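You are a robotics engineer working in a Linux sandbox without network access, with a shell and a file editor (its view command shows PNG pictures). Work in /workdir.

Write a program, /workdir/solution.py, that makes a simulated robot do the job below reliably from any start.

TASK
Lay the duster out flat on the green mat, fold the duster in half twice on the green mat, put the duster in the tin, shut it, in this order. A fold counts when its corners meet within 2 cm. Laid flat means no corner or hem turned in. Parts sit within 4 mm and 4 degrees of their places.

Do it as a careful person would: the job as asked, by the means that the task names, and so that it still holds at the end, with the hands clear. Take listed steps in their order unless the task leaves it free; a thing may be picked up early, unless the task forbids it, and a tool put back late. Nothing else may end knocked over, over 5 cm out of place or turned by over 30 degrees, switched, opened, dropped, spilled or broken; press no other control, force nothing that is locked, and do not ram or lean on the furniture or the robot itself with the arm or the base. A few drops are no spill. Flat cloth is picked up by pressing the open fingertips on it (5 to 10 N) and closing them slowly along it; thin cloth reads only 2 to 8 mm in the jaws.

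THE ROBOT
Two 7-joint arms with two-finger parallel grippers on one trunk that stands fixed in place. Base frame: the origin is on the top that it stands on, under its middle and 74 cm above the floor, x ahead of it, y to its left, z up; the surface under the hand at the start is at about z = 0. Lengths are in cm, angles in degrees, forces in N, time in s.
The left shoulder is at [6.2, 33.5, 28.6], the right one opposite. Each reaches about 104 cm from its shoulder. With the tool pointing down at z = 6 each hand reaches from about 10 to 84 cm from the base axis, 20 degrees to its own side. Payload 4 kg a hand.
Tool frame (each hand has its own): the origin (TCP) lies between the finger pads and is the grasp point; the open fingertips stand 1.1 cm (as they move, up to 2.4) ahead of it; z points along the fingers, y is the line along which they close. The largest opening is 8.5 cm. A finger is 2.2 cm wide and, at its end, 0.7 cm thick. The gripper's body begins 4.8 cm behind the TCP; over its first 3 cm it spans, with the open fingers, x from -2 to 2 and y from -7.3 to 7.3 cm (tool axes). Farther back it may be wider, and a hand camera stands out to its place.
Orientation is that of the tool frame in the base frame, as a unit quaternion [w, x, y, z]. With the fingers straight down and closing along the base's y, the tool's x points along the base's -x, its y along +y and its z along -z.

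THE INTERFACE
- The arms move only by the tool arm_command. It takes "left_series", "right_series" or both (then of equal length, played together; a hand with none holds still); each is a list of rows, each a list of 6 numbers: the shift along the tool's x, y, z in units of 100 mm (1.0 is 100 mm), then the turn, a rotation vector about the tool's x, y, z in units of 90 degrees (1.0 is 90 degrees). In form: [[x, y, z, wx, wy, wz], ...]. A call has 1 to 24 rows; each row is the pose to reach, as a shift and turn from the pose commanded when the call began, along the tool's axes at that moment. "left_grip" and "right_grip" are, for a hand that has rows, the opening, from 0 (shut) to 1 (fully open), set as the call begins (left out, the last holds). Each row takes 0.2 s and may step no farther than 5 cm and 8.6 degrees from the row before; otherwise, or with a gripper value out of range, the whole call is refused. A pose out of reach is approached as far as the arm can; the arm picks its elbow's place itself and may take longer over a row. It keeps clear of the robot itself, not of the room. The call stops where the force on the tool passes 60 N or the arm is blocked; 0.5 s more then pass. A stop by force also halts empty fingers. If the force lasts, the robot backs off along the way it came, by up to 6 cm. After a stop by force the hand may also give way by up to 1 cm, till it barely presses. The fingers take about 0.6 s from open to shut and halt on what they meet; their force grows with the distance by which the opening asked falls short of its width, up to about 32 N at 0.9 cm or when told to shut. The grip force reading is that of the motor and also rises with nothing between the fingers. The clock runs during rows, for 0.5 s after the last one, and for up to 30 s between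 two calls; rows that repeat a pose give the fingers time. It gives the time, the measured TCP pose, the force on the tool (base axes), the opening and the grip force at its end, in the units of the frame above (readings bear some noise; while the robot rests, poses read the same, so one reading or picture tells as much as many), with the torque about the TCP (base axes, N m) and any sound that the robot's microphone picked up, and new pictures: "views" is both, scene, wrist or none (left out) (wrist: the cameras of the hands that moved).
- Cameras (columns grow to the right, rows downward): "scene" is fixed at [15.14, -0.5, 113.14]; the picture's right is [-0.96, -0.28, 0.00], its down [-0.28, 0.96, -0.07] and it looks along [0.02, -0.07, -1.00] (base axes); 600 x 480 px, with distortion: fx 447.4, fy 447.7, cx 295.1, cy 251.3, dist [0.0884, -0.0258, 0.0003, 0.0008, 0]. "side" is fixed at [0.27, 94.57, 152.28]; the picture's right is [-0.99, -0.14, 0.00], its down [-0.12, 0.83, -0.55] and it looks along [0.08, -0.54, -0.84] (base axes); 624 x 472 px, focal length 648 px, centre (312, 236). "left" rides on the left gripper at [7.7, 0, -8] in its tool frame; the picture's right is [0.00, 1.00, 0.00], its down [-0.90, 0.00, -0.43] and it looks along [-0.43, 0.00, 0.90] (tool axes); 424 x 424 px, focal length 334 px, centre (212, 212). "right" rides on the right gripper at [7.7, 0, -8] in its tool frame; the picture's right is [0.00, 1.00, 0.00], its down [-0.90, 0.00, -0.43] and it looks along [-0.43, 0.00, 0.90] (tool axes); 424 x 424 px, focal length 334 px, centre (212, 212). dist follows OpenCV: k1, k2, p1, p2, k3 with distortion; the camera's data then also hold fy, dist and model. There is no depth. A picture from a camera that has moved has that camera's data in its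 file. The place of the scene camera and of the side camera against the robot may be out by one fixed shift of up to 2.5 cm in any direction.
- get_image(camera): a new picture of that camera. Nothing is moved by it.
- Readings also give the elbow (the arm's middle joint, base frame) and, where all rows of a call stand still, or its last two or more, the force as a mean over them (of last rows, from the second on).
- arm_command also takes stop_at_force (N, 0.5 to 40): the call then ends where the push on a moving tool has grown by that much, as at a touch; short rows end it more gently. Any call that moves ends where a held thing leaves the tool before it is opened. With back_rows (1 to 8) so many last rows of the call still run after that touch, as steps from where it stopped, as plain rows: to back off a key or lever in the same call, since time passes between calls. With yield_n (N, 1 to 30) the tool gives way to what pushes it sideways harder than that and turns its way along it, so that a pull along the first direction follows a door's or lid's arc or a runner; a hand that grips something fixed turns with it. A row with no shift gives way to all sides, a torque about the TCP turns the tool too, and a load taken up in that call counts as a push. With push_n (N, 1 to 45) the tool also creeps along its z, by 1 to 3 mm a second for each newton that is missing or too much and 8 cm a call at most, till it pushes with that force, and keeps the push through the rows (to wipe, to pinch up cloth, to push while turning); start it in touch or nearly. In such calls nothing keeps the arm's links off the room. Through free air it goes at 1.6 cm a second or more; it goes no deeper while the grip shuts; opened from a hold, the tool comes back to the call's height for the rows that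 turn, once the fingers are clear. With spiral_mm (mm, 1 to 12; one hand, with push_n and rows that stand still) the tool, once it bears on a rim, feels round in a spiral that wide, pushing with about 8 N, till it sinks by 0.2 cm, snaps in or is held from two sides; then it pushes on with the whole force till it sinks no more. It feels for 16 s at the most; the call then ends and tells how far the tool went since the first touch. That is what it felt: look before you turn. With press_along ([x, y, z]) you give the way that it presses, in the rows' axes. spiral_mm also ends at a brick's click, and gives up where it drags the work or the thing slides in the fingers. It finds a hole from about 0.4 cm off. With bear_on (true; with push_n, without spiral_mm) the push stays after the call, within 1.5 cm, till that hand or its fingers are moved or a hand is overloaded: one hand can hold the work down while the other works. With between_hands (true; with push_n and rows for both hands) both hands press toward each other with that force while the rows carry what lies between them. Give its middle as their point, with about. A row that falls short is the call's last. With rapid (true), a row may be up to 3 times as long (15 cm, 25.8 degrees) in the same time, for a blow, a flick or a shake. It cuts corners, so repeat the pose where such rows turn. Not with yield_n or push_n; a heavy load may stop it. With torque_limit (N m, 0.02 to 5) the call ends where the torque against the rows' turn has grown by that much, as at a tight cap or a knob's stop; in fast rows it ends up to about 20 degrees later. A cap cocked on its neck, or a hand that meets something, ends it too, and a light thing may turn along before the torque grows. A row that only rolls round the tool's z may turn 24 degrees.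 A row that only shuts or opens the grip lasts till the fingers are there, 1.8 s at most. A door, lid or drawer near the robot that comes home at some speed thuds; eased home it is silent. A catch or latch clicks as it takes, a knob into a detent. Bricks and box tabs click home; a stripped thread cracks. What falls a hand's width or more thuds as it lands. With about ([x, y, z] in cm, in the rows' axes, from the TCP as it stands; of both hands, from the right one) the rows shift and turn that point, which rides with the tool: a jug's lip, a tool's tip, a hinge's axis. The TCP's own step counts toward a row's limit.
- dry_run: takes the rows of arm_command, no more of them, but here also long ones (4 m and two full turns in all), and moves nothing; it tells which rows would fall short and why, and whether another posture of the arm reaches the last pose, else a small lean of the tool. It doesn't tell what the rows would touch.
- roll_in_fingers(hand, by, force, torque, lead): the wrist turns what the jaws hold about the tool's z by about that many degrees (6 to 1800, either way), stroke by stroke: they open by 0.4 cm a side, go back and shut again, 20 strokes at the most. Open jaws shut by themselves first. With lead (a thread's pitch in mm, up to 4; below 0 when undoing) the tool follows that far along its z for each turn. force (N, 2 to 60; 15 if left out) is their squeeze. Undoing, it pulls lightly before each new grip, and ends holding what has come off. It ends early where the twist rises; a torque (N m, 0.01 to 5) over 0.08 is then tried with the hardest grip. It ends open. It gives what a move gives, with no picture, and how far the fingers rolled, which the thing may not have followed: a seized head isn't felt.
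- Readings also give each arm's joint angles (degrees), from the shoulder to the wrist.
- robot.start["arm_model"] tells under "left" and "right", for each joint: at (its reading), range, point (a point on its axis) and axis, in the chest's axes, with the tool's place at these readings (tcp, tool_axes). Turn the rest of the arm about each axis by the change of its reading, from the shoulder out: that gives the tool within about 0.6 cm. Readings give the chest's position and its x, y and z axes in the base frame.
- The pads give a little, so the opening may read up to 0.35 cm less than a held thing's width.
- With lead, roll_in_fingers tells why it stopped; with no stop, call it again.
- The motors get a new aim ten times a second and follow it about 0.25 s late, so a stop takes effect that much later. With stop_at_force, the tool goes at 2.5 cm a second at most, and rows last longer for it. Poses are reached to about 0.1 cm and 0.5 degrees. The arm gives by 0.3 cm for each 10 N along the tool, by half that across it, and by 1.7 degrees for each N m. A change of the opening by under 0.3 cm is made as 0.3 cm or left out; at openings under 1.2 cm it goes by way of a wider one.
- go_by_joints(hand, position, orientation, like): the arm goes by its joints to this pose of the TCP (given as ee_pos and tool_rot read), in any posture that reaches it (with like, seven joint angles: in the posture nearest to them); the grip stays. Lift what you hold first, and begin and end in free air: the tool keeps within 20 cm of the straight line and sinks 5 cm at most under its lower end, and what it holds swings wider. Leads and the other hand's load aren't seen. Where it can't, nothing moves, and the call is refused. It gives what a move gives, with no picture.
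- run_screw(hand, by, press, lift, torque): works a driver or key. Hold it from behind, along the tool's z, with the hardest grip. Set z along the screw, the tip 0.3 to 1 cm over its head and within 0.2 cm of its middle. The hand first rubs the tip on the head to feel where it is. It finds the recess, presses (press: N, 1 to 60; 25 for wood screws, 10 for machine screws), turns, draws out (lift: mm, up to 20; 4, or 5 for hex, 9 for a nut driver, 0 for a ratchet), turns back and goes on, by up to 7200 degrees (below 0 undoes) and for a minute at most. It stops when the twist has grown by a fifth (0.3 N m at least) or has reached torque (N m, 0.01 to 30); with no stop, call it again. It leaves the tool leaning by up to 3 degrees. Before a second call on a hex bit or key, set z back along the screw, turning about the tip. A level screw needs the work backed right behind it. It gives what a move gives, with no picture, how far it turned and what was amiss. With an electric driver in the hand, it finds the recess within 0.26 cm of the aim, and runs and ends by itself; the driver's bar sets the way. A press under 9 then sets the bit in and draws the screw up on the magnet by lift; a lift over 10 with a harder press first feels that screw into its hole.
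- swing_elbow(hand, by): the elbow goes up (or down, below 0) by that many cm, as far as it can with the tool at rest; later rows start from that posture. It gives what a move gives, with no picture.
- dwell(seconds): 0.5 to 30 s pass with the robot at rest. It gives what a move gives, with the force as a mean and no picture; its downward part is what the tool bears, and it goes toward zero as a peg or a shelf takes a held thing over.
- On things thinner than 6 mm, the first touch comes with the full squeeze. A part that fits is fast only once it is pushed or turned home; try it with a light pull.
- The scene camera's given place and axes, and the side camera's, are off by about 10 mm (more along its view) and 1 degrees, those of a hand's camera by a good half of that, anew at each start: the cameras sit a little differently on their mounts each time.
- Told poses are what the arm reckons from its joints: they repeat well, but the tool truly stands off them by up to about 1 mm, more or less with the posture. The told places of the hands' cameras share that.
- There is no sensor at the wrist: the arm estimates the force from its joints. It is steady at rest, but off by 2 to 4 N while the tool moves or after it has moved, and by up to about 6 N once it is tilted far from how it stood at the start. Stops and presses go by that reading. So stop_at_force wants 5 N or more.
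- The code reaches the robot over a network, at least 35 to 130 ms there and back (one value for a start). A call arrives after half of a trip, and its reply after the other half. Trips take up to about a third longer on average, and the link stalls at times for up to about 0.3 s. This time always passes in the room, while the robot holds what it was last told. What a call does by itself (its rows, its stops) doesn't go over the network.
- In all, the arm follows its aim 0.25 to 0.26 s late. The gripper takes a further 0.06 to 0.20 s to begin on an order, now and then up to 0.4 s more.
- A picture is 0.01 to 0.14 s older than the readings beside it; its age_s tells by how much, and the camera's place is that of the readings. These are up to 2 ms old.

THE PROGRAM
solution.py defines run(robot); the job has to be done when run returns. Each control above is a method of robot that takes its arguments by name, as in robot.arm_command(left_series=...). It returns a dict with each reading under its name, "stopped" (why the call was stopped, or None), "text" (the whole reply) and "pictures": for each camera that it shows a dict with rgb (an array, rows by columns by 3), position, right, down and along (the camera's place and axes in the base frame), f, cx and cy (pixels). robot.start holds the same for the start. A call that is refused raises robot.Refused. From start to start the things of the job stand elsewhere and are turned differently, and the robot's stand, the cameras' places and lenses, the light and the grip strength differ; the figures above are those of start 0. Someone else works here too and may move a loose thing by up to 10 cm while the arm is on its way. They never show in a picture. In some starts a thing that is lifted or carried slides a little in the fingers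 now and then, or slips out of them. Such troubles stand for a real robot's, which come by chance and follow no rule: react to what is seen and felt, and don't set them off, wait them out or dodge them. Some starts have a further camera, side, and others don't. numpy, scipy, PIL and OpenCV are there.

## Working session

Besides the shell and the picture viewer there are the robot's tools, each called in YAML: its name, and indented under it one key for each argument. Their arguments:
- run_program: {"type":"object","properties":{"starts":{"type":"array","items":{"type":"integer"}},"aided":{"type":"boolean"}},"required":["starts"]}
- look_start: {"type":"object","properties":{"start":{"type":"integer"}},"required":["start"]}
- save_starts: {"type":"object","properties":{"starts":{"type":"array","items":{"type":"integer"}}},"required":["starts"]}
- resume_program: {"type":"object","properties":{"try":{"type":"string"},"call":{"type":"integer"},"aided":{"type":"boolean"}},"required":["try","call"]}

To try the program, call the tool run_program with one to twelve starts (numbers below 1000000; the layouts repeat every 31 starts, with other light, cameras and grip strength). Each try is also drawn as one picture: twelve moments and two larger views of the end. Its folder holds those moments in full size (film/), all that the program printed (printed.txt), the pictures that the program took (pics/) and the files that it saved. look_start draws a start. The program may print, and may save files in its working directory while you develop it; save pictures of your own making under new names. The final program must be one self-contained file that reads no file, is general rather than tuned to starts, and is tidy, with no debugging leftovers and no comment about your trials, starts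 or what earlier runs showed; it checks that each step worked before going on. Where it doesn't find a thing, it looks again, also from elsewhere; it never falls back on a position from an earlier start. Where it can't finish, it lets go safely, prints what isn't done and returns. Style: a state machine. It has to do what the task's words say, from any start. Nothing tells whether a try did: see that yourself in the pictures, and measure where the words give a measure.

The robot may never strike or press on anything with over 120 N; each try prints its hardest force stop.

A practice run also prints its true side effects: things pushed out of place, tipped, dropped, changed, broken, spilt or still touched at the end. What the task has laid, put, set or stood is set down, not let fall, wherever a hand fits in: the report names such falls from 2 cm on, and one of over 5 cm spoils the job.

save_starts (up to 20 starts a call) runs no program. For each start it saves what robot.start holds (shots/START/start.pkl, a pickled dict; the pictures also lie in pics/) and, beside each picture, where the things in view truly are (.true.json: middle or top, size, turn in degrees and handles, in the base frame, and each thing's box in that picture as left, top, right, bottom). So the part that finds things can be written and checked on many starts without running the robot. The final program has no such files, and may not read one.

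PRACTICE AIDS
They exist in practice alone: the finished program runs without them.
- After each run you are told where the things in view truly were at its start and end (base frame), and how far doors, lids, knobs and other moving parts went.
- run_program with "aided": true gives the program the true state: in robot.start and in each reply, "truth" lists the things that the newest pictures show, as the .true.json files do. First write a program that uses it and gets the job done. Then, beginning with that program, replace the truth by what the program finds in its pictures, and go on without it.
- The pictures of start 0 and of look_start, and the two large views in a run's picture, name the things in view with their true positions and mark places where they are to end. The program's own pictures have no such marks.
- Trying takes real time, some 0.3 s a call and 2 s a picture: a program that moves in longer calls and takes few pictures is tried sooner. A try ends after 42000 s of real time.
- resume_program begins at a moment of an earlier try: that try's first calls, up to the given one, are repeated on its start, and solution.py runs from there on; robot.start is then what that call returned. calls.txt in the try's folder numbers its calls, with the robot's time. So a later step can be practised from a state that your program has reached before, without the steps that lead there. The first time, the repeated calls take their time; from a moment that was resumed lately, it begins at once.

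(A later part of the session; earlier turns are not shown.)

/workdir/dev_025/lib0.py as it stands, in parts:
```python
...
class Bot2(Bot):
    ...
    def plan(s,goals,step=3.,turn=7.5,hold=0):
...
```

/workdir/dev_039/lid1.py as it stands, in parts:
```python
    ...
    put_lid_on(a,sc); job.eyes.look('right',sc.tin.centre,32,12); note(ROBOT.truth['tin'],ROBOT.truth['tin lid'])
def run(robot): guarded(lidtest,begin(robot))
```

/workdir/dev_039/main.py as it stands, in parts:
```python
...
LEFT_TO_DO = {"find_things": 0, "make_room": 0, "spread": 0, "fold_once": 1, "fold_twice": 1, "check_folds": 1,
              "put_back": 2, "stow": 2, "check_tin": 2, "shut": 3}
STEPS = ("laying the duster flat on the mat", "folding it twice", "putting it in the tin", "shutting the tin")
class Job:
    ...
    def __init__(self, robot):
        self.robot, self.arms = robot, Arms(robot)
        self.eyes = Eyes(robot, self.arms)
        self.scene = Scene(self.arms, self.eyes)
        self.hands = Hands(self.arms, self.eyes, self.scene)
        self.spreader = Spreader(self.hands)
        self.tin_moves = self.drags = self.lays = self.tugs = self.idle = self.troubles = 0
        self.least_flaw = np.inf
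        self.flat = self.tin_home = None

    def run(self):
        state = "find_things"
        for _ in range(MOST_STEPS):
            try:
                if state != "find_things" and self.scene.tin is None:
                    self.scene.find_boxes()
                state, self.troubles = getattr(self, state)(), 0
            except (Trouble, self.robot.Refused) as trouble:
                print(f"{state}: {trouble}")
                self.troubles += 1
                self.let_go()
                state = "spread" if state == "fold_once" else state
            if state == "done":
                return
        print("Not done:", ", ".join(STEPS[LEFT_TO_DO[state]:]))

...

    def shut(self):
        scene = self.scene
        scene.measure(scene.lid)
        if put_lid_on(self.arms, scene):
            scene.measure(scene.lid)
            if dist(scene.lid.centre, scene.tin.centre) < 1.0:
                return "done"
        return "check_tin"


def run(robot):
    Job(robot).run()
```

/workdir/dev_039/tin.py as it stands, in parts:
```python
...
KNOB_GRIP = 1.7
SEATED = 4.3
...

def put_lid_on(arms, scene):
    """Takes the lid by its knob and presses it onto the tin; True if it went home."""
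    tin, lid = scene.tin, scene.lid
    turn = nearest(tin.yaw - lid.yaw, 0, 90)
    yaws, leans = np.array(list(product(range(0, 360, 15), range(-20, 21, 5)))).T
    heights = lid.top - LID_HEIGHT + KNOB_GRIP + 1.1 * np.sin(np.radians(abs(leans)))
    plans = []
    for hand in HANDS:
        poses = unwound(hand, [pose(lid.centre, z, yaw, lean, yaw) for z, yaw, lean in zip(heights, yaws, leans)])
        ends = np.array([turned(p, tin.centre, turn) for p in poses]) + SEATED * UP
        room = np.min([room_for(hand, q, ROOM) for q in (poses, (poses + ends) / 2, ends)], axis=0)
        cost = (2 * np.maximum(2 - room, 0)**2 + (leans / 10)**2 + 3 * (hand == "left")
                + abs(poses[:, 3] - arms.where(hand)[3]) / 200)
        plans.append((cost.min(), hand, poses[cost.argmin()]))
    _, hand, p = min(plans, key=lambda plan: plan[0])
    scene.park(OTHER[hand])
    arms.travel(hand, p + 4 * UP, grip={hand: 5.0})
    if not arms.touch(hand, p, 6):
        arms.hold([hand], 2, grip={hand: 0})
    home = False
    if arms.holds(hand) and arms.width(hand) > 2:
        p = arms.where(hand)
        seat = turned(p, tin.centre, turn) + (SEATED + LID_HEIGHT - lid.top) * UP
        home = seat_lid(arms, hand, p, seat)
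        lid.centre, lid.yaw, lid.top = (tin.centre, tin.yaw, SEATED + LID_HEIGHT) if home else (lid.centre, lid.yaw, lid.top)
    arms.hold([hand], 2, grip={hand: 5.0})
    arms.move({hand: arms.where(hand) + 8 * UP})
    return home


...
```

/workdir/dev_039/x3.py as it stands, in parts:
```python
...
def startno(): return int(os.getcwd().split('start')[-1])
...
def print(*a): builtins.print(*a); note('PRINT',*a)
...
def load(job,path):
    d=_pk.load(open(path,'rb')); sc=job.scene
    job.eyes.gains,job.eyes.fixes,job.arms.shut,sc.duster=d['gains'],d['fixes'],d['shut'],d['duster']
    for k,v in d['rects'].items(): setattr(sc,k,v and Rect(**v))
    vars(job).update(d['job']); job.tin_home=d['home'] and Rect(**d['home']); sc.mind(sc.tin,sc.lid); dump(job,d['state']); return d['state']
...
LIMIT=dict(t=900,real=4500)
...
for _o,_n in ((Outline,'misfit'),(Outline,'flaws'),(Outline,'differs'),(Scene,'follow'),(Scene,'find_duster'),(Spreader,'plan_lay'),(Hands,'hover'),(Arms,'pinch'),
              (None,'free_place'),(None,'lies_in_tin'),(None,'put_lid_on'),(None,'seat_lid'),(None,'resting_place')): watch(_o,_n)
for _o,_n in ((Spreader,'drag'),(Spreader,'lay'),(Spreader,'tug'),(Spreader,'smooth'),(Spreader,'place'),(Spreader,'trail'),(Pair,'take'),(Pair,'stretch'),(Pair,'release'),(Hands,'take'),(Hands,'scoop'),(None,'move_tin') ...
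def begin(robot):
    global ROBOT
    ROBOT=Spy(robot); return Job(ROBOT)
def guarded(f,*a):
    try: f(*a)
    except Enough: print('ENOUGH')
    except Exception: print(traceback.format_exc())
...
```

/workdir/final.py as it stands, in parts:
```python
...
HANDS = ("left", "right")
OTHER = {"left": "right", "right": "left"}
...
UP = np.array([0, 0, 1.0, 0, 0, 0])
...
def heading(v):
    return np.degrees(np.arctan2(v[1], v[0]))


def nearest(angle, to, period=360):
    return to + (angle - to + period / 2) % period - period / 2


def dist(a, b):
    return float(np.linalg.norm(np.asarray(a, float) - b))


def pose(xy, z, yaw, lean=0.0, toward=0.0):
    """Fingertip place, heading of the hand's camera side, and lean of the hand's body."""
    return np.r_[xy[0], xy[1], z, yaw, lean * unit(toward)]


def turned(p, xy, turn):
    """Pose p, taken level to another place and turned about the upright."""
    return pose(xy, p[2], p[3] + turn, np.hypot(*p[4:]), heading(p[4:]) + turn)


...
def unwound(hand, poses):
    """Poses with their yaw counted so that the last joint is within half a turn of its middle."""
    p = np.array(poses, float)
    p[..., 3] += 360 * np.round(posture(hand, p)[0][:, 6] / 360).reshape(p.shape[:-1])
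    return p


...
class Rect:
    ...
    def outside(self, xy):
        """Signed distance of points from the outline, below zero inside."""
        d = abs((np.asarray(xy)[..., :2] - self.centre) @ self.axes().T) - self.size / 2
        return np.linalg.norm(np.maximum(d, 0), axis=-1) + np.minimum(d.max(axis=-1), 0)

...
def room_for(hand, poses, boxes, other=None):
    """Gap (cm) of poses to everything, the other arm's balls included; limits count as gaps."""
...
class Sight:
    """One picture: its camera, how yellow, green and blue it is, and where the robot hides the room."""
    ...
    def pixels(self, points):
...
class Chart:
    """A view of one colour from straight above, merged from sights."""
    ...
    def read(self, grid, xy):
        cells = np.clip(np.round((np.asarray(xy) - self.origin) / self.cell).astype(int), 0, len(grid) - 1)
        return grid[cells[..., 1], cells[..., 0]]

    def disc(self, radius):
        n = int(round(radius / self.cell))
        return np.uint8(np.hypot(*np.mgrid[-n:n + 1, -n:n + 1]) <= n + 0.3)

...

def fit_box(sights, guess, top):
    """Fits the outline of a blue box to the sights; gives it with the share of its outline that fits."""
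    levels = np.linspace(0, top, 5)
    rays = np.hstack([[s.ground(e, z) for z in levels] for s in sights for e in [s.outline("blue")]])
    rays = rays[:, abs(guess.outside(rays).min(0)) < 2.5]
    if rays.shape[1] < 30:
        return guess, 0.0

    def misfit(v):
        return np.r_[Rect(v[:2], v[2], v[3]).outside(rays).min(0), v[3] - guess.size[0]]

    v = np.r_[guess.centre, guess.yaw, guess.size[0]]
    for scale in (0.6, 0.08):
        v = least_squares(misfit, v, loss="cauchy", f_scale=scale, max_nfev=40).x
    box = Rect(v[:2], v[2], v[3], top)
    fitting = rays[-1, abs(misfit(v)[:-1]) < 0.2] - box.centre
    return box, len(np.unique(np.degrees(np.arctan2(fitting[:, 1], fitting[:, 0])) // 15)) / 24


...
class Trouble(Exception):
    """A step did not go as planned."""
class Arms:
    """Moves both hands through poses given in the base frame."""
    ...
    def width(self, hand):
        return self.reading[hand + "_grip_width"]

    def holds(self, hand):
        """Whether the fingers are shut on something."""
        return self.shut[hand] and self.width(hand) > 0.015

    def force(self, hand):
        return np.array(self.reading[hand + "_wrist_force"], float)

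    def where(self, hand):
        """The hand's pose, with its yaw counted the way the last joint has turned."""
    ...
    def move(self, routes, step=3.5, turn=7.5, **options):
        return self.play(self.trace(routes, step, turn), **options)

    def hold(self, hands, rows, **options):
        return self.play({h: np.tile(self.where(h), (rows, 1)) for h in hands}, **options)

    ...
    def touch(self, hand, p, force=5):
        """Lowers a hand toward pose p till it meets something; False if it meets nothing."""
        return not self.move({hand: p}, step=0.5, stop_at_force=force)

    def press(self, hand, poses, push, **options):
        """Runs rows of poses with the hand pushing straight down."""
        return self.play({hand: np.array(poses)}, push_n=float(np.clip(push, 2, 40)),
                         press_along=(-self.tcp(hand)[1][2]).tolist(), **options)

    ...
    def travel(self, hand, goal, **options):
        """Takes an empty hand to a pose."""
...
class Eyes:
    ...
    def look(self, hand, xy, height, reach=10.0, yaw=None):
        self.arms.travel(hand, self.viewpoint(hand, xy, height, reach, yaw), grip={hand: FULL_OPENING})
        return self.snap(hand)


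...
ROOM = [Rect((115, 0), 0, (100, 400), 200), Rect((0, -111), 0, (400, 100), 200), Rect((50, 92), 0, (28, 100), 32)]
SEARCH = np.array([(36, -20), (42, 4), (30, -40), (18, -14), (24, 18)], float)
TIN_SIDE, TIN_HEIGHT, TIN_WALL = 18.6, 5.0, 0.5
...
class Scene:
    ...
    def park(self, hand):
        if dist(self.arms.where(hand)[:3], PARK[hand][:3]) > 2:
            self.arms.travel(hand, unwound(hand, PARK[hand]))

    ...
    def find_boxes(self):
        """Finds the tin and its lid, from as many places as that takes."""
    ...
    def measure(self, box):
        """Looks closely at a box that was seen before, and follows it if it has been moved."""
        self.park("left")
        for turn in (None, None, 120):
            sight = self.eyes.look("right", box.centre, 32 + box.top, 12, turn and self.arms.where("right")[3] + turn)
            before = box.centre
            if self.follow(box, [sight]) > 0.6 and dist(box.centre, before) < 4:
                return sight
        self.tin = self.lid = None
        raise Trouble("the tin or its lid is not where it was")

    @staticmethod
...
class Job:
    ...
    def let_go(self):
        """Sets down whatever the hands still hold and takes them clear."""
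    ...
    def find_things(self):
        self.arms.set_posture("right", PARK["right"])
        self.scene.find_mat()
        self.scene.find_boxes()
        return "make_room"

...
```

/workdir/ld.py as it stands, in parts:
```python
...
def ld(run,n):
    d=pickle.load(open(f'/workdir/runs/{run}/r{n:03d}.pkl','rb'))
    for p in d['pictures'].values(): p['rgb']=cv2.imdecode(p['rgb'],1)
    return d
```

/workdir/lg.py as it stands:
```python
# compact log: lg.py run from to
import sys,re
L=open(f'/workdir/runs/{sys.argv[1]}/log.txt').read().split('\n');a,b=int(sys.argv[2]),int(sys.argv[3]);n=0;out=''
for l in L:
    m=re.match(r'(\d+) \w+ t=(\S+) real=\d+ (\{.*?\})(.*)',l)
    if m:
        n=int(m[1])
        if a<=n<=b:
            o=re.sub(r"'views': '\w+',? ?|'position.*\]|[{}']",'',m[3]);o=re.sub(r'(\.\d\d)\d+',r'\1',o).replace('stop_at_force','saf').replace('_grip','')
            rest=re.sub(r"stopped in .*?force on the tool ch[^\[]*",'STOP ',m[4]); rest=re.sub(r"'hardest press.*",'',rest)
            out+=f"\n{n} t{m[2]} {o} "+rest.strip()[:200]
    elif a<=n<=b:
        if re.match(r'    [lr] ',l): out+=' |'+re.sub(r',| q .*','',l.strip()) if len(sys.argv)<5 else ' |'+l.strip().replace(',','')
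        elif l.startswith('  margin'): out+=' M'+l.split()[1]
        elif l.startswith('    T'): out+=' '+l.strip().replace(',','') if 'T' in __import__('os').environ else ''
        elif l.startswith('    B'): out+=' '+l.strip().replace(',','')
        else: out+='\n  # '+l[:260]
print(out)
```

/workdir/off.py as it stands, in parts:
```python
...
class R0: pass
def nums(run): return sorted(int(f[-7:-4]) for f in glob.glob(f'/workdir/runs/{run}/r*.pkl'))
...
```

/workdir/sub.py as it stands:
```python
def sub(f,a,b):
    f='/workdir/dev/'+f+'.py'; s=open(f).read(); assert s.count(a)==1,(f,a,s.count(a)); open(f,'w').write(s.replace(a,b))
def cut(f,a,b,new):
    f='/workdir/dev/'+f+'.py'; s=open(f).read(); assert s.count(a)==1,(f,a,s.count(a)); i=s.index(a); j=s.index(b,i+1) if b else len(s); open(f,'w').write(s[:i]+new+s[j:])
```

```bash
cd /workdir; cp -r dev dev_040; cat sub.py; cat dev/lid1.py; cat > e.py <<'E'
from sub import *
sub('sight','''def fit_box(sights''','''def knob_in(sight, centre, reach):
    """The place of the roundest knob-sized gap in a blue patch, or None."""
    chart, cloth = (Chart([sight], colour, centre, reach, 0.15, 6.5, False) for colour in ("blue", "yellow"))
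    blue = cv2.morphologyEx(np.uint8(chart.mask), cv2.MORPH_CLOSE, chart.disc(0.4))
    count, labels = cv2.connectedComponents(1 - blue, connectivity=4)
    knobs = []
    for gap in (labels == k for k in range(1, count)):
        area = gap.sum() * chart.cell**2
        if 2.5 < area < 13 and cloth.mask[gap].mean() < 0.3:
            middle, radius = cv2.minEnclosingCircle(np.float32(chart.xy[gap]))
            knobs.append((area / (np.pi * radius**2), middle))
    roundness, middle = max(knobs, default=(0, None))
    return np.array(middle) if roundness > 0.55 else None


def fit_box(sights''')
sub('scene','''        self.tin = self.lid = None
        raise Trouble("the tin or its lid is not where it was")
''','''        self.find_boxes()
        raise Trouble("the tin or its lid was not where it had been")

    def find_knob(self):
        """The place of the lid's knob, however the lid lies, as seen from straight above."""
        self.park("left")
        for place in ((self.tin.centre + self.lid.centre) / 2, self.tin.centre, self.lid.centre, *SEARCH):
            for height, reach in ((56, 28), (32, 9)):
                place = place if place is None else knob_in(self.eyes.look("right", place, height, reach / 2), place, reach)
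            if place is not None:
                return place
        raise Trouble("the lid is not in sight")
''')
cut('tin','def put_lid_on','THE_END_NEVER','') if False else None
s=open('dev/tin.py').read(); s=s[:s.index('def put_lid_on')]+'''def take_knob(arms, scene, knob, above, yaws, goal, turn=0.0):
    """Comes down on the lid's knob from a height and grips it, with the hand that has most room up to goal."""
    yaws, leans = np.array(list(product(yaws, range(-20, 21, 5)))).T
    heights = KNOB_GRIP + 1.1 * np.sin(np.radians(abs(leans)))
    plans = []
    for hand in HANDS:
        poses = unwound(hand, [pose(knob, z, yaw, lean, yaw) for z, yaw, lean in zip(heights, yaws, leans)])
        ends = np.array([turned(p, goal, turn) for p in poses]) + SEATED * UP
        room = np.min([room_for(hand, q, ROOM) for q in (poses, (poses + ends) / 2, ends)], axis=0)
        cost = (2 * np.maximum(2 - room, 0)**2 + (leans / 10)**2 + 3 * (hand == "left")
                + abs(poses[:, 3] - arms.where(hand)[3]) / 200)
        plans.append((cost.min(), hand, poses[cost.argmin()]))
    _, hand, p = min(plans, key=lambda plan: plan[0])
    scene.park(OTHER[hand])
    arms.travel(hand, p + above * UP, grip={hand: 5.6})
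    if arms.touch(hand, p):
        arms.move({hand: arms.where(hand) + 0.4 * UP})
    arms.hold([hand], 2, grip={hand: 0})
    if arms.width(hand) < 2:
        leave_knob(arms, hand)
        raise Trouble("the lid's knob does not come into the fingers")
    return hand


def leave_knob(arms, hand):
    arms.hold([hand], 2, grip={hand: 5.6})
    arms.move({hand: arms.where(hand) + 8 * UP})


def set_lid_down(arms, hand, place, turn=0.0):
    """Takes the lid, if it is still held, to a free place and sets it down there."""
    lifted = arms.where(hand) * (1 - UP) + max(arms.where(hand)[2] + 1.5, KNOB_GRIP + SEATED + 3) * UP
    over = turned(lifted, place, turn)
    if arms.holds(hand) and arms.move({hand: [lifted, over]}, step=2.5, turn=5):
        arms.touch(hand, over * (1 - UP) + (KNOB_GRIP - 1.2) * UP, 9)


def put_lid_on(arms, scene):
    """Takes the lid by its knob and presses it onto the tin; True if it went home, else it is taken back."""
    tin, lid = scene.tin, scene.lid
    turn = nearest(tin.yaw - lid.yaw, 0, 90)
    hand = take_knob(arms, scene, lid.centre, 4, range(0, 360, 15), tin.centre, turn)
    start = arms.where(hand)
    seat = turned(start, tin.centre, turn) + SEATED * UP
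    carried = arms.move({hand: [start + (SEATED + 1.8) * UP, seat + 1.8 * UP]}, step=2.5, turn=5)
    zero = np.clip(arms.force(hand)[2], -4, 4)
    home = carried and arms.touch(hand, seat - 0.9 * UP, 6) and abs(arms.where(hand)[2] - seat[2]) < 0.25
    if home:
        arms.press(hand, [arms.where(hand)] * 3, zero + 10)
    else:
        set_lid_down(arms, hand, lid.centre, -turn)
    leave_knob(arms, hand)
    return home


def take_lid_off(arms, scene, knob):
    """Takes a lid that lies askew on the tin, or leans on it, back to where it lay before."""
    tin = scene.tin
    slope = heading([tin.outside(knob + step) - tin.outside(knob - step) for step in np.eye(2)])
    hand = take_knob(arms, scene, knob, 9, slope + np.add.outer([0, 180], [-15, 0, 15]).ravel(), scene.lid.centre)
    set_lid_down(arms, hand, scene.lid.centre)
    leave_knob(arms, hand)
'''
open('dev/tin.py','w').write(s)
cut('main','    def shut(self):','def run(robot)','''    def shut(self):
        self.scene.measure(self.scene.lid)
        self.pressed_home = put_lid_on(self.arms, self.scene)
        return "check_lid"

    def check_lid(self):
        tin, lid, knob = self.scene.tin, self.scene.lid, self.scene.find_knob()
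        if self.pressed_home and dist(knob, tin.centre) < 1.2:
            return "done"
        self.pressed_home = False
        if tin.outside(knob) < TIN_SIDE / np.sqrt(2) and dist(knob, lid.centre) > 3:
            take_lid_off(self.arms, self.scene, knob)
            return "check_lid"
        lid.centre = knob
        return "check_tin"


''')
sub('main','''                if state != "find_things" and self.scene.tin is None:
                    self.scene.find_boxes()
''','')
sub('main','"check_tin": 2, "shut": 3}','"check_tin": 2, "shut": 3, "check_lid": 3}')
sub('main','''        self.flat = self.tin_home = None
''','''        self.flat = self.tin_home = None
        self.pressed_home = False
''')
sub('x3',"(None,'seat_lid'),","(Scene,'find_knob'),(None,'knob_in'),")
sub('x3',"(None,'move_tin'),","(None,'move_tin'),(None,'take_lid_off'),")
E
python3 e.py; sh mk.sh; grep -n "def run(robot)" -B3 -A3 dev/main.py; cat off.py ld.py | head -50
```

```text
def sub(f,a,b):
    f='/workdir/dev/'+f+'.py'; s=open(f).read(); assert s.count(a)==1,(f,a,s.count(a)); open(f,'w').write(s.replace(a,b))
def cut(f,a,b,new):
    f='/workdir/dev/'+f+'.py'; s=open(f).read(); assert s.count(a)==1,(f,a,s.count(a)); i=s.index(a); j=s.index(b,i+1) if b else len(s); open(f,'w').write(s[:i]+new+s[j:])
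def lidtest(job):
    sc,a=job.scene,job.arms; n=startno()
    job.find_things()
    if n in (1,8):
        while job.make_room()!='spread': pass
        sc.duster=np.array([23.,23.])
        while job.put_back()!='stow': pass
    off={0:(0,0,0),1:(0,0,0),2:(.15,0,0),3:(.3,0,0),4:(.3,.3,0),5:(0,0,2),8:(0,0,0),19:(0,.5,0),20:(0,0,4)}.get(n,(0,0,0))
    sc.measure(sc.tin); note('tin',fmt(sc.tin),ROBOT.truth['tin']); sc.measure(sc.lid); note('lid',fmt(sc.lid),ROBOT.truth['tin lid'])
    sc.tin.centre=sc.tin.centre+np.array(off[:2])@sc.tin.axes(); sc.tin.yaw+=off[2]
    put_lid_on(a,sc); job.eyes.look('right',sc.tin.centre,32,12); note(ROBOT.truth['tin'],ROBOT.truth['tin lid'])
def run(robot): guarded(lidtest,begin(robot))
172-        return "check_tin"
173-
174-
175:def run(robot):
176-    Job(robot).run()
import glob,re,sys,time
from ld import *
exec(''.join(open(f'/workdir/dev/{n}.py').read() for n in ('core','sight','cloth','arms','eyes')))
class R0: pass
def nums(run): return sorted(int(f[-7:-4]) for f in glob.glob(f'/workdir/runs/{run}/r*.pkl'))
def replay(run,fixes=None,only=None):
    r=R0(); r.start=ld(run,0); a=Arms(r); e=Eyes(r,a); out={}
    if fixes: e.fixes.update(fixes)
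    if r.start['time']>1:
        import pickle; e.gains=pickle.load(open(f'/workdir/cal{run.split("start")[1]}.pkl','rb'))[0]
    for n in nums(run)[1:]:
        if only and n not in only: continue
        d=ld(run,n)
        if 'left_ee_pos' in d: a.reading=d
        for c,p in d['pictures'].items():
            s=Sight(p,e.gains[c],e.fixes[c],e.hiding(c),a.width(c) if c in HANDS else None); s.rgb=p['rgb']; s.cam=c; s.truth={t['name']:t for t in d.get('truth',[])}; s.n=n
            out[n,c]=s
    return out,{t['name']:t for t in r.start.get('truth',[])}
def calib(run):
    S,T=replay(run); L=list(S.values())
    ch=Chart([L[2],L[5]],'green',(15,15),40,0.4).keep_largest(1.5); m0=bounding(ch.rim,0.2)
    mat,fx=calibrate([(s.cam,s) for s in L[1:8]],m0)
    for s in L[1:]: s.correct(fx[s.cam])
    return L,T
def topdown(s,ch,z=0.3):
    at=s.pixels(np.dstack([ch.xy,np.full(ch.xy.shape[:2],z)])).astype(np.float32)
    return cv2.remap(s.rgb[:,:,::-1],at,None,cv2.INTER_CUBIC)
def px(ch,p): return tuple(int(v) for v in np.round((np.asarray(p)[:2]-ch.origin)/ch.cell))
def show(ims,cols):
    ims=[np.ascontiguousarray(i) for i in ims]
    while len(ims)%cols: ims.append(0*ims[0])
    cv2.imwrite('/workdir/m.png',np.vstack([np.hstack(ims[i:i+cols]) for i in range(0,len(ims),cols)]))
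def upright(im): return np.ascontiguousarray(im.transpose(1,0,2)[::-1,::-1])
def draw(s,o,c=None,label='',size=530):
    im=upright(topdown(s,o)); k=size/len(im); im=cv2.resize(im,(size,size),interpolation=cv2.INTER_CUBIC)
    P=lambda p:tuple(int(v) for v in (size-(np.asarray(p)[:2]-o.origin)/o.cell*k-k/2)[::-1])
    for p,op in zip(o.rim[::3],o.open[::3]): cv2.circle(im,P(p),0,(255,0,0) if op else (0,0,255),-1)
    if c is not None:
        for i,p in enumerate(c): cv2.circle(im,P(p),2,(255,255,255),-1);cv2.putText(im,str(i),P(p),0,.45,(255,255,255),1)
    for t in o.tips:
        cv2.line(im,P(t.place),P(t.place+2*unit(t.inward)),(0,0,255),1); cv2.putText(im,f'{t.quality:.2f}',P(t.place-1.5*unit(t.inward)),0,.4,(0,0,200),1)
    cv2.putText(im,label,(3,14),0,.5,(0,0,255),1)
    return im
import pickle,cv2,glob,numpy as np
def ld(run,n):
    d=pickle.load(open(f'/workdir/runs/{run}/r{n:03d}.pkl','rb'))
    for p in d['pictures'].values(): p['rgb']=cv2.imdecode(p['rgb'],1)
    return d
```

```bash
cd /workdir; cat > t21.py <<'E'
from off import *
import pickle
for d in sorted(glob.glob('runs/04[0]_start*')+glob.glob('runs/039_start*')):
    run=d[5:]; st=pickle.load(open(sorted(glob.glob(f'runs/{run}/state*.pk'))[-1],'rb')); out=[]
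    for n in nums(run)[1:]:
        D=ld(run,n); T={t['name']:t for t in D.get('truth',[])}
        if 'right' not in D['pictures'] or 'tin lid' not in T or 'centre' not in T['tin lid']: continue
        p=D['pictures']['right']; c=np.array(T['tin lid']['centre']); 
        if p['position'][2]<25 or D['right_grip_width']<8: continue
        r=R0(); r.start=D; a=Arms(r); s=Sight(p,st['gains']['right'],st['fixes']['right'],((),()),8.5)
        px=s.pixels(c+[0,0,1.7])
        if not(40<px[0]<384 and 40<px[1]<250): continue
        k=knob_in(s,c[:2]+[3,2],26)
        ang=np.degrees(np.arctan2(dist(c[:2],s.place[:2]),s.place[2]-c[2]))
        out.append(f'h{s.place[2]:.0f}a{ang:.0f}:'+('None' if k is None else f'{dist(k,c[:2]):.1f}'))
    print(run,*out)
E
python3 t21.py
```

```text
039_start0
039_start10
039_start12
039_start13
039_start14
039_start18
039_start26
039_start3
039_start6
039_start7
039_start8
039_start9
040_start125 h62a12:0.8
040_start126 h34a2:0.2 h38a2:0.2
040_start128 h33a2:0.3 h33a4:0.3 h38a1:0.2
040_start129 h33a1:0.1 h37a2:0.1
040_start135 h33a0:0.1 h38a1:0.1
040_start139
040_start140 h34a1:0.1 h38a1:0.1
040_start141 h33a1:0.1 h33a17:1.1 h33a1:0.1 h37a1:0.2
040_start143 h34a1:0.0 h34a1:0.1 h34a1:0.1 h34a0:0.1 h38a0:0.2
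040_start144 h32a1:0.0 h32a21:1.5 h32a1:0.1 h37a1:0.1
040_start145
040_start146 h34a0:0.1 h34a3:0.2 h38a1:0.0
```

```bash
cd /workdir; cat > dev/lid2.py <<'E'

STARTS=[int(s) for s in '128 143 144 146 4 1 2 5 11 17 19 21'.split()]
def idx(): return STARTS.index(startno()) if startno() in STARTS else startno()%12
LIMIT.update(t=330,real=900)
def drop(job,d):
    sc,a=job.scene,job.arms; sc.measure(sc.tin); sc.measure(sc.lid); tin,lid=sc.tin,sc.lid
    turn=nearest(tin.yaw-lid.yaw,0,90); f=1-d/dist(tin.centre,lid.centre)
    hand=take_knob(a,sc,lid.centre,4,range(0,360,15),tin.centre,turn); start=a.where(hand); seat=turned(start,tin.centre,turn)
    a.move({hand:[start+6.1*UP,start+f*(seat-start)+6.1*UP]},step=2.5,turn=5); leave_knob(a,hand); print('DROPPED',d)
def settle(job,state,until):
    for _ in range(8):
        try: state=getattr(job,state)()
        except Trouble as t: print(state,t); job.let_go()
        if state=='check_tin' and until=='done': job.scene.measure(job.scene.tin); state='shut'
        if state==until: print('REACHED',until); return
def lidtest(job):
    job.find_things()
    for k in range(3):
        drop(job,[1.2,10,15,4,11.5,17,7,13,8.5][(idx()+4*k)%9]); settle(job,'check_lid','check_tin')
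    job.scene.measure(job.scene.tin); settle(job,'shut','done')
def run(robot): guarded(lidtest,begin(robot))
E
sh mk.sh lid2; cat ff.sh; V=1 python3 dev/fake.py 4 2>&1 | tail -20
```

```text
for n in "$@"; do (V=1 timeout 550 python3 dev/fake.py $n 2>&1 | grep -v '^[0-9]' | sed 's/^STATE //' | cut -c1-150 | uniq | tail -22 | tr '\n' ';' > /tmp/f$n.txt) & done; wait; for n in "$@"; do echo "[$n] $(cat /tmp/f$n.txt)"; done
41 16 -0.6 [('r', [28, -42, 0, 25, 5, 2], -0.6, 0)]
STATE check_lid 43 70.8
REACHED check_tin
DROPPED 8.5
STATE check_lid 59 91.2
check_lid the lid is not in sight
STATE check_lid 94 129.4
check_lid the lid is not in sight
STATE check_lid 130 166.2
check_lid the lid is not in sight
STATE check_lid 166 203.0
check_lid the lid is not in sight
STATE check_lid 202 239.8
check_lid the lid is not in sight
STATE check_lid 238 276.6
check_lid the lid is not in sight
STATE check_lid 274 313.4
check_lid the lid is not in sight
ENOUGH
sim 350 cpu 29
```

```bash
cd /workdir; python3 lg.py fake_start4 59 75 | grep -E "knob|B tin" | cut -c1-200; python3 c.py 4 380 fake_start4 62w 65w 68w 71w
```

```text
61 t94.2  [''] |r [30.97 -32.04 45.85] F [0.0 0.0 0.0] w 8.5 0.1 B tin [41.3 -15.0] -140.0 0 B tin lid [37.33 -22.74] -53.08401045331466 0
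  # == knob_in [. [34.7, -28.4] 28] -> [38.0, -21.5] M3.5
63 t97.2  [''] |r [34.52 -24.96 21.85] F [0.0 0.0 0.0] w 8.5 0.1 B tin [41.3 -15.0] -140.0 0 B tin lid [37.33 -22.74] -53.08401045331466 0
  # == knob_in [. [38.0, -21.5] 9] -> None M5.1
65 t100.2  [''] |r [37.61 -18.68 45.85] F [0.0 0.0 0.0] w 8.5 0.1 B tin [41.3 -15.0] -140.0 0 B tin lid [37.33 -22.74] -53.08401045331466 0
  # == knob_in [. [41.3, -15.0] 28] -> [36.6, -24.2] M4.5
67 t103.2  [''] |r [34.15 -28.44 21.85] F [0.0 0.0 0.0] w 8.5 0.1 B tin [41.3 -15.0] -140.0 0 B tin lid [37.33 -22.74] -53.08401045331466 0
  # == knob_in [. [36.6, -24.2] 9] -> None M5.1
69 t106.2  [''] |r [23.49 -44.31 45.85] F [0.0 0.0 0.0] w 8.5 0.1 B tin [41.3 -15.0] -140.0 0 B tin lid [37.33 -22.74] -53.08401045331466 0
  # == knob_in [. [28.0, -41.7] 28] -> [39.4, -18.8]
72 t107.8  [''] |r [35.1 -21.29 21.85] F [0.0 0.0 0.0] w 8.5 0.1 B tin [41.3 -15.0] -140.0 0 B tin lid [37.33 -22.74] -53.08401045331466 0
  # == knob_in [. [39.4, -18.8] 9] -> None M4.7
74 t110.8  [''] |r [31.48 -22.61 45.85] F [0.0 0.0 0.0] w 8.5 0.1 B tin [41.3 -15.0] -140.0 0 B tin lid [37.33 -22.74] -53.08401045331466 0
  # == knob_in [. [36.0, -20.0] 28] -> [37.8, -23.2] M3.5Traceback (most recent call last):
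  File "/workdir/c.py", line 6, in <module>
    n=int(a.rstrip('lrsdw')); d=ld(run,n); P=d['pictures']
                                ~~^^^^^^^
  File "/workdir/ld.py", line 3, in ld
    d=pickle.load(open(f'/workdir/runs/{run}/r{n:03d}.pkl','rb'))
                  ~~~~^^^^^^^^^^^^^^^^^^^^^^^^^^^^^^^^^^^^^^^^^^
FileNotFoundError: [Errno 2] No such file or directory: '/workdir/runs/fake_start4/r062.pkl'
```

run_program:
  starts: [128,143,144,146,4,1,2,5,11,17,19,21]
  aided: true

```text
start 128: the program ran to its end; ended at 326 s after 152 calls; force stops 0; side effects: none; picture: runs/041_start128/film.png
truly, at the start (base frame, cm): duster middle [9.5, -15.5, 1.7], its own corners [[5.4, -13.0, 0.1], [11.1, -24.6, 0.6], [14.1, -25.8, 0.5], [13.3, -2.4, 0.1]], 39% lying open; green mat top [15.0, 17.0, 0.2], turned -90.0 degrees; tin top [41.3, -15.0, 0.4], turned -140.0 degrees; tin middle [41.3, -15.0, 2.5], turned -140.0 degrees; tin lid middle [27.8, -41.8, 1.8], turned -78.0 degrees
truly, at the end (base frame, cm): duster middle [9.5, -15.5, 1.7], its own corners [[5.4, -13.0, 0.1], [11.1, -24.6, 0.6], [14.1, -25.8, 0.5], [13.3, -2.4, 0.1]], 39% lying open; green mat top [15.0, 17.0, 0.2], turned -90.0 degrees; tin top [41.2, -15.0, 0.4], turned -140.0 degrees; tin middle [41.2, -15.0, 2.5], turned -140.0 degrees; tin lid middle [41.2, -15.0, 6.1], turned -50.0 degrees; red battery cover middle [17.5, 64.0, 2.4], turned -90.0 degrees; inner frame middle [17.5, 64.0, 2.4], turned -90.0 degrees; keypad phone leaflet middle [43.4, 64.0, 13.3], turned -90.0 degrees; new screen middle [24.0, 46.5, 1.3], turned -90.0 degrees; screen rest middle [23.5, 46.5, 0.6], turned -90.0 degrees; yellow scrap tray middle [8.0, 45.5, 1.3], turned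 -90.0 degrees
DROPPED 1.2
check_lid the lid's knob does not come into the fingers
REACHED check_tin
DROPPED 11.5
REACHED check_tin
DROPPED 8.5
REACHED check_tin
ENOUGH

start 143: the program ran to its end; ended at 232 s after 110 calls; force stops 0; side effects: none; picture: runs/041_start143/film.png
truly, at the start (base frame, cm): duster middle [11.2, -17.8, 1.9], its own corners [[6.4, -14.6, 0.1], [10.1, -27.7, 0.6], [17.0, -27.5, 0.2], [15.0, -5.8, 0.2]], 35% lying open; green mat top [15.0, 17.0, 0.2], turned -90.0 degrees; tin top [32.1, -17.3, 0.4], turned -89.0 degrees; tin middle [32.1, -17.3, 2.5], turned -89.0 degrees; tin lid middle [29.7, -44.0, 1.8], turned 13.0 degrees
truly, at the end (base frame, cm): duster middle [11.2, -17.8, 1.9], its own corners [[6.4, -14.6, 0.1], [10.1, -27.7, 0.6], [17.0, -27.5, 0.2], [15.0, -5.8, 0.2]], 35% lying open; green mat top [15.0, 17.0, 0.2], turned -90.0 degrees; tin top [32.1, -17.3, 0.4], turned -89.0 degrees; tin middle [32.1, -17.3, 2.5], turned -89.0 degrees; tin lid middle [32.1, -17.2, 6.1], turned 1.0 degrees; keypad phone leaflet middle [43.4, 64.0, 13.3], turned -90.0 degrees; new screen middle [24.0, 46.5, 1.3], turned -90.0 degrees; screen rest middle [23.5, 46.5, 0.6], turned -90.0 degrees; yellow scrap tray middle [8.0, 45.5, 1.3], turned -90.0 degrees
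DROPPED 10
REACHED check_tin
DROPPED 17
REACHED check_tin
DROPPED 1.2
REACHED check_tin
REACHED done

start 144: the program ran to its end; ended at 246 s after 116 calls; force stops 0; side effects: none; picture: runs/041_start144/film.png
truly, at the start (base frame, cm): duster middle [9.0, -16.4, 1.8], its own corners [[4.9, -11.6, 0.1], [5.7, -23.6, 0.2], [12.4, -27.9, 0.1], [15.7, -4.9, 0.2]], 35% lying open; green mat top [15.0, 17.0, 0.2], turned -90.0 degrees; tin top [48.9, 1.9, 0.4], turned 79.0 degrees; tin middle [48.9, 1.9, 2.5], turned 79.0 degrees; tin lid middle [39.7, -37.2, 1.8], turned -146.0 degrees
truly, at the end (base frame, cm): duster middle [9.0, -16.4, 1.8], its own corners [[4.9, -11.6, 0.1], [5.7, -23.6, 0.2], [12.4, -27.9, 0.1], [15.7, -4.9, 0.2]], 35% lying open; green mat top [15.0, 17.0, 0.2], turned -90.0 degrees; tin top [49.0, 2.0, 0.4], turned 79.0 degrees; tin middle [49.0, 2.0, 2.5], turned 79.0 degrees; tin lid middle [49.0, 2.0, 6.1], turned 169.0 degrees; red battery cover middle [17.5, 64.0, 2.4], turned -90.0 degrees; inner frame middle [17.5, 64.0, 2.4], turned -90.0 degrees; keypad phone leaflet middle [43.4, 64.0, 13.3], turned -90.0 degrees; new screen middle [24.0, 46.5, 1.3], turned -90.0 degrees; screen rest middle [23.5, 46.5, 0.6], turned -90.0 degrees; yellow scrap tray middle [8.0, 45.5, 1.3], turned -90.0 degrees
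DROPPED 15
REACHED check_tin
DROPPED 7
REACHED check_tin
DROPPED 10
REACHED check_tin
REACHED done

start 146: the program ran to its end; ended at 240 s after 113 calls; force stops 0; side effects: none; picture: runs/041_start146/film.png
truly, at the start (base frame, cm): duster middle [6.4, -16.7, 2.0], its own corners [[4.3, -12.2, 0.1], [3.0, -26.5, 0.1], [9.0, -27.5, 0.1], [12.1, -6.0, 0.1]], 35% lying open; green mat top [15.0, 17.0, 0.2], turned -90.0 degrees; tin top [36.5, -13.7, 0.4], turned 95.0 degrees; tin middle [36.5, -13.7, 2.5], turned 95.0 degrees; tin lid middle [34.8, -42.9, 1.8], turned 176.0 degrees
truly, at the end (base frame, cm): duster middle [6.4, -16.7, 2.0], its own corners [[4.3, -12.2, 0.1], [3.0, -26.5, 0.1], [9.0, -27.5, 0.1], [12.1, -6.0, 0.1]], 35% lying open; green mat top [15.0, 17.0, 0.2], turned -90.0 degrees; tin top [36.6, -13.6, 0.4], turned 95.0 degrees; tin middle [36.6, -13.6, 2.5], turned 95.0 degrees; tin lid middle [36.7, -13.6, 6.1], turned -174.0 degrees; red battery cover middle [17.5, 64.0, 2.4], turned -90.0 degrees; inner frame middle [17.5, 64.0, 2.4], turned -90.0 degrees; keypad phone leaflet middle [43.4, 64.0, 13.3], turned -90.0 degrees; new screen middle [24.0, 46.5, 1.3], turned -90.0 degrees; screen rest middle [23.5, 46.5, 0.6], turned -90.0 degrees; yellow scrap tray middle [8.0, 45.5, 1.3], turned -90.0 degrees
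DROPPED 4
REACHED check_tin
DROPPED 13
REACHED check_tin
DROPPED 15
REACHED check_tin
REACHED done

start 4: the program ran to its end; ended at 302 s after 142 calls; force stops 0; side effects: none; picture: runs/041_start4/film.png
truly, at the start (base frame, cm): duster middle [9.5, -15.5, 1.7], its own corners [[5.4, -13.0, 0.1], [11.1, -24.6, 0.6], [14.1, -25.8, 0.5], [13.3, -2.4, 0.1]], 39% lying open; green mat top [15.0, 17.0, 0.2], turned -90.0 degrees; tin top [41.3, -15.0, 0.4], turned -140.0 degrees; tin middle [41.3, -15.0, 2.5], turned -140.0 degrees; tin lid middle [27.8, -41.8, 1.8], turned -78.0 degrees
truly, at the end (base frame, cm): duster middle [9.5, -15.5, 1.7], its own corners [[5.4, -13.0, 0.1], [11.1, -24.6, 0.6], [14.1, -25.8, 0.5], [13.3, -2.4, 0.1]], 39% lying open; green mat top [15.0, 17.0, 0.2], turned -90.0 degrees; tin top [41.3, -14.9, 0.4], turned -140.0 degrees; tin middle [41.3, -14.9, 2.5], turned -140.0 degrees; tin lid middle [41.3, -15.0, 6.1], turned -50.0 degrees; red battery cover middle [17.5, 64.0, 2.4], turned -90.0 degrees; inner frame middle [17.5, 64.0, 2.4], turned -90.0 degrees; keypad phone leaflet middle [43.4, 64.0, 13.3], turned -90.0 degrees; new screen middle [24.0, 46.5, 1.3], turned -90.0 degrees; screen rest middle [23.5, 46.5, 0.6], turned -90.0 degrees; yellow scrap tray middle [8.0, 45.5, 1.3], turned -90.0 degrees
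DROPPED 11.5
REACHED check_tin
DROPPED 8.5
REACHED check_tin
DROPPED 4
REACHED check_tin
REACHED done

start 1: the program ran to its end; ended at 70 s after 30 calls; force stops 0; side effects: none; picture: runs/041_start1/film.png
truly, at the start (base frame, cm): duster middle [5.0, -14.7, 1.8], its own corners [[0.4, -10.9, 0.1], [0.7, -24.5, 0.1], [6.0, -25.1, 3.4], [10.7, -6.0, 0.1]], 35% lying open; green mat top [15.0, 17.0, 0.2], turned -90.0 degrees; tin top [43.7, -6.2, 0.5], turned 14.0 degrees; tin middle [43.8, -6.2, 2.6], turned 14.0 degrees; tin lid middle [40.9, -32.4, 1.8], turned -85.0 degrees
truly, at the end (base frame, cm): duster middle [5.0, -14.7, 1.8], its own corners [[0.4, -10.9, 0.1], [0.7, -24.5, 0.1], [6.0, -25.1, 3.4], [10.7, -6.0, 0.1]], 35% lying open; green mat top [15.0, 17.0, 0.2], turned -90.0 degrees; tin top [43.7, -6.2, 0.5], turned 14.0 degrees; tin middle [43.8, -6.2, 2.6], turned 14.0 degrees; tin lid middle [46.5, -32.2, 1.8], turned -80.0 degrees; red battery cover middle [17.5, 64.0, 2.4], turned -90.0 degrees; inner frame middle [17.5, 64.0, 2.4], turned -90.0 degrees; keypad phone leaflet middle [43.4, 64.0, 13.3], turned -90.0 degrees; new screen middle [24.0, 46.5, 1.3], turned -90.0 degrees; screen rest middle [23.5, 46.5, 0.6], turned -90.0 degrees; yellow scrap tray middle [8.0, 45.5, 1.3], turned -90.0 degrees
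Traceback (most recent call last):
  File "solution.py", line 1794, in guarded
    try: f(*a)
         ~^^^^
  File "solution.py", line 1816, in lidtest
    drop(job,[1.2,10,15,4,11.5,17,7,13,8.5][(idx()+4*k)%9]); settle(job,'check_lid','check_tin')
    ~~~~^^^^^^^^^^^^^^^^^^^^^^^^^^^^^^^^^^^^^^^^^^^^^^^^^^^
  File "solution.py", line 1805, in drop
    hand=take_knob(a,sc,lid.centre,4,range(0,360,15),tin.centre,turn); start=a.where(hand); seat=turned(start,tin.centre,turn)
  File "solution.py", line 1484, in take_knob
    raise Trouble("the lid's knob does not come into the fingers")
<run_path>.Trouble: the lid's knob does not come into the fingers

start 2: the program ran to its end; ended at 132 s after 61 calls; force stops 0; side effects: none; picture: runs/041_start2/film.png
truly, at the start (base frame, cm): duster middle [5.7, -14.9, 1.7], its own corners [[2.1, -11.6, 0.1], [3.3, -24.8, 0.1], [6.3, -25.8, 1.2], [14.4, -6.0, 0.1]], 36% lying open; green mat top [15.0, 17.0, 0.2], turned -90.0 degrees; tin top [42.1, -11.9, 0.4], turned -159.0 degrees; tin middle [42.1, -11.9, 2.5], turned -159.0 degrees; tin lid middle [27.0, -42.7, 1.8], turned 136.0 degrees
truly, at the end (base frame, cm): duster middle [5.7, -14.9, 1.7], its own corners [[2.1, -11.6, 0.1], [3.3, -24.8, 0.1], [6.3, -25.8, 1.2], [14.4, -6.0, 0.1]], 36% lying open; green mat top [15.0, 17.0, 0.2], turned -90.0 degrees; tin top [42.1, -11.9, 0.4], turned -159.0 degrees; tin middle [42.1, -11.9, 2.5], turned -159.0 degrees; tin lid middle [27.2, -42.6, 1.8], turned 115.0 degrees; red battery cover middle [17.5, 64.0, 2.4], turned -90.0 degrees; inner frame middle [17.5, 64.0, 2.4], turned -90.0 degrees; keypad phone leaflet middle [43.4, 64.0, 13.3], turned -90.0 degrees; new screen middle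 [24.0, 46.5, 1.3], turned -90.0 degrees; screen rest middle [23.5, 46.5, 0.6], turned -90.0 degrees; yellow scrap tray middle [8.0, 45.5, 1.3], turned -90.0 degrees
DROPPED 7
REACHED check_tin
Traceback (most recent call last):
  File "solution.py", line 1794, in guarded
    try: f(*a)
         ~^^^^
  File "solution.py", line 1816, in lidtest
    drop(job,[1.2,10,15,4,11.5,17,7,13,8.5][(idx()+4*k)%9]); settle(job,'check_lid','check_tin')
    ~~~~^^^^^^^^^^^^^^^^^^^^^^^^^^^^^^^^^^^^^^^^^^^^^^^^^^^
  File "solution.py", line 1805, in drop
    hand=take_knob(a,sc,lid.centre,4,range(0,360,15),tin.centre,turn); start=a.where(hand); seat=turned(start,tin.centre,turn)
  File "solution.py", line 1484, in take_knob
    raise Trouble("the lid's knob does not come into the fingers")
<run_path>.Trouble: the lid's knob does not come into the fingers

start 5: the program ran to its end; ended at 227 s after 118 calls; force stops 0; side effects: none; picture: runs/041_start5/film.png
truly, at the start (base frame, cm): duster middle [7.7, -16.3, 1.8], its own corners [[2.5, -15.2, 0.1], [7.8, -26.5, 0.1], [8.5, -26.4, 0.5], [12.1, -3.9, 0.1]], 30% lying open; green mat top [15.0, 17.0, 0.2], turned -90.0 degrees; tin top [45.0, -8.5, 0.4], turned -13.0 degrees; tin middle [45.0, -8.5, 2.5], turned -13.0 degrees; tin lid middle [37.2, -36.5, 1.8], turned -63.0 degrees
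truly, at the end (base frame, cm): duster middle [7.7, -16.3, 1.8], its own corners [[2.5, -15.2, 0.1], [7.8, -26.5, 0.1], [8.5, -26.4, 0.5], [12.1, -3.9, 0.1]], 30% lying open; green mat top [15.0, 17.0, 0.2], turned -90.0 degrees; tin top [45.0, -8.5, 0.4], turned -13.0 degrees; tin middle [45.0, -8.5, 2.5], turned -13.0 degrees; tin lid middle [45.1, -8.5, 6.1], turned -103.0 degrees; red battery cover middle [17.5, 64.0, 2.4], turned -90.0 degrees; inner frame middle [17.5, 64.0, 2.4], turned -90.0 degrees; keypad phone leaflet middle [43.4, 64.0, 13.3], turned -90.0 degrees; new screen middle [24.0, 46.5, 1.3], turned -90.0 degrees; screen rest middle [23.5, 46.5, 0.6], turned -90.0 degrees; yellow scrap tray middle [8.0, 45.5, 1.3], turned -90.0 degrees
DROPPED 13
check_lid the lid's knob does not come into the fingers
REACHED check_tin
DROPPED 15
REACHED check_tin
DROPPED 7
REACHED check_tin
REACHED done

start 11: the program ran to its end; ended at 266 s after 135 calls; force stops 0; side effects: none; picture: runs/041_start11/film.png
truly, at the start (base frame, cm): duster middle [7.4, -16.6, 1.5], its own corners [[6.2, -13.6, 0.1], [5.0, -26.4, 2.2], [8.5, -26.6, 0.1], [14.1, -4.7, 0.1]], 35% lying open; green mat top [15.0, 17.0, 0.2], turned -90.0 degrees; tin top [41.4, -9.1, 0.4], turned -145.0 degrees; tin middle [41.4, -9.1, 2.5], turned -145.0 degrees; tin lid middle [32.9, -38.6, 1.8], turned -163.0 degrees
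truly, at the end (base frame, cm): duster middle [7.4, -16.6, 1.5], its own corners [[6.2, -13.6, 0.1], [5.0, -26.4, 2.2], [8.5, -26.6, 0.1], [14.1, -4.7, 0.1]], 35% lying open; green mat top [15.0, 17.0, 0.2], turned -90.0 degrees; tin top [41.5, -9.1, 0.4], turned -145.0 degrees; tin middle [41.5, -9.1, 2.5], turned -145.0 degrees; tin lid middle [41.4, -9.1, 6.1], turned -145.0 degrees; red battery cover middle [17.5, 64.0, 2.4], turned -90.0 degrees; inner frame middle [17.5, 64.0, 2.4], turned -90.0 degrees; keypad phone leaflet middle [43.4, 64.0, 13.3], turned -90.0 degrees; new screen middle [24.0, 46.5, 1.3], turned -90.0 degrees; screen rest middle [23.5, 46.5, 0.6], turned -90.0 degrees; yellow scrap tray middle [8.0, 45.5, 1.3], turned -90.0 degrees
DROPPED 8.5
REACHED check_tin
DROPPED 4
REACHED check_tin
DROPPED 13
REACHED check_tin
REACHED done

start 17: the program ran to its end; ended at 317 s after 155 calls; force stops 0; side effects: none; picture: runs/041_start17/film.png
truly, at the start (base frame, cm): duster middle [5.8, -16.9, 1.6], its own corners [[4.5, -13.2, 0.1], [4.4, -25.8, 0.2], [6.6, -27.1, 0.1], [14.0, -6.1, 0.1]], 34% lying open; green mat top [15.0, 17.0, 0.2], turned -90.0 degrees; tin top [36.8, -12.3, 0.4], turned -82.0 degrees; tin middle [36.8, -12.3, 2.5], turned -82.0 degrees; tin lid middle [41.7, -38.4, 1.8], turned 111.0 degrees
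truly, at the end (base frame, cm): duster middle [5.8, -16.9, 1.6], its own corners [[4.5, -13.2, 0.1], [4.4, -25.8, 0.2], [6.6, -27.1, 0.1], [14.0, -6.1, 0.1]], 34% lying open; green mat top [15.0, 17.0, 0.2], turned -90.0 degrees; tin top [36.7, -12.3, 0.4], turned -83.0 degrees; tin middle [36.7, -12.3, 2.5], turned -83.0 degrees; tin lid middle [36.7, -12.3, 6.1], turned 97.0 degrees; red battery cover middle [17.5, 64.0, 2.4], turned -90.0 degrees; inner frame middle [17.5, 64.0, 2.4], turned -90.0 degrees; keypad phone leaflet middle [43.4, 64.0, 13.3], turned -90.0 degrees; new screen middle [24.0, 46.5, 1.3], turned -90.0 degrees; screen rest middle [23.5, 46.5, 0.6], turned -90.0 degrees; yellow scrap tray middle [8.0, 45.5, 1.3], turned -90.0 degrees
DROPPED 1.2
REACHED check_tin
DROPPED 11.5
REACHED check_tin
DROPPED 8.5
REACHED check_tin
REACHED done

start 19: the program ran to its end; ended at 250 s after 122 calls; force stops 0; side effects: none; picture: runs/041_start19/film.png
truly, at the start (base frame, cm): duster middle [11.2, -17.8, 1.9], its own corners [[6.4, -14.6, 0.1], [10.1, -27.7, 0.6], [17.0, -27.5, 0.2], [15.0, -5.8, 0.2]], 35% lying open; green mat top [15.0, 17.0, 0.2], turned -90.0 degrees; tin top [32.1, -17.3, 0.4], turned -89.0 degrees; tin middle [32.1, -17.3, 2.5], turned -89.0 degrees; tin lid middle [29.7, -44.0, 1.8], turned 13.0 degrees
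truly, at the end (base frame, cm): duster middle [11.2, -17.8, 1.9], its own corners [[6.4, -14.6, 0.1], [10.1, -27.7, 0.6], [17.0, -27.5, 0.2], [15.0, -5.8, 0.2]], 35% lying open; green mat top [15.0, 17.0, 0.2], turned -90.0 degrees; tin top [32.1, -17.5, 0.4], turned -88.0 degrees; tin middle [32.1, -17.5, 2.5], turned -88.0 degrees; tin lid middle [32.1, -17.5, 6.1], turned 2.0 degrees; keypad phone leaflet middle [43.4, 64.0, 13.3], turned -90.0 degrees; new screen middle [24.0, 46.5, 1.3], turned -90.0 degrees; screen rest middle [23.5, 46.5, 0.6], turned -90.0 degrees; yellow scrap tray middle [8.0, 45.5, 1.3], turned -90.0 degrees
DROPPED 10
REACHED check_tin
DROPPED 17
REACHED check_tin
DROPPED 1.2
REACHED check_tin
REACHED done

start 21: the program ran to its end; ended at 277 s after 133 calls; force stops 0; side effects: none; picture: runs/041_start21/film.png
truly, at the start (base frame, cm): duster middle [9.9, -14.8, 1.7], its own corners [[5.4, -10.1, 0.1], [6.1, -22.1, 1.2], [11.0, -24.4, 3.0], [14.9, -2.1, 0.1]], 35% lying open; green mat top [15.0, 17.0, 0.2], turned -90.0 degrees; tin top [45.0, -9.9, 0.4], turned 134.0 degrees; tin middle [45.0, -9.9, 2.5], turned 134.0 degrees; tin lid middle [42.0, -38.3, 1.8], turned 36.0 degrees
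truly, at the end (base frame, cm): duster middle [9.9, -14.8, 1.7], its own corners [[5.4, -10.1, 0.1], [6.1, -22.1, 1.2], [11.0, -24.4, 3.0], [14.9, -2.1, 0.1]], 35% lying open; green mat top [15.0, 17.0, 0.2], turned -90.0 degrees; tin top [45.0, -9.9, 0.4], turned 133.0 degrees; tin middle [45.0, -9.9, 2.5], turned 133.0 degrees; tin lid middle [45.1, -9.9, 6.1], turned 43.0 degrees; red battery cover middle [17.5, 64.0, 2.4], turned -90.0 degrees; inner frame middle [17.5, 64.0, 2.4], turned -90.0 degrees; keypad phone leaflet middle [43.4, 64.0, 13.3], turned -90.0 degrees; new screen middle [24.0, 46.5, 1.3], turned -90.0 degrees; screen rest middle [23.5, 46.5, 0.6], turned -90.0 degrees; yellow scrap tray middle [8.0, 45.5, 1.3], turned -90.0 degrees
DROPPED 15
REACHED check_tin
DROPPED 7
REACHED check_tin
DROPPED 10
REACHED check_tin
REACHED done
```

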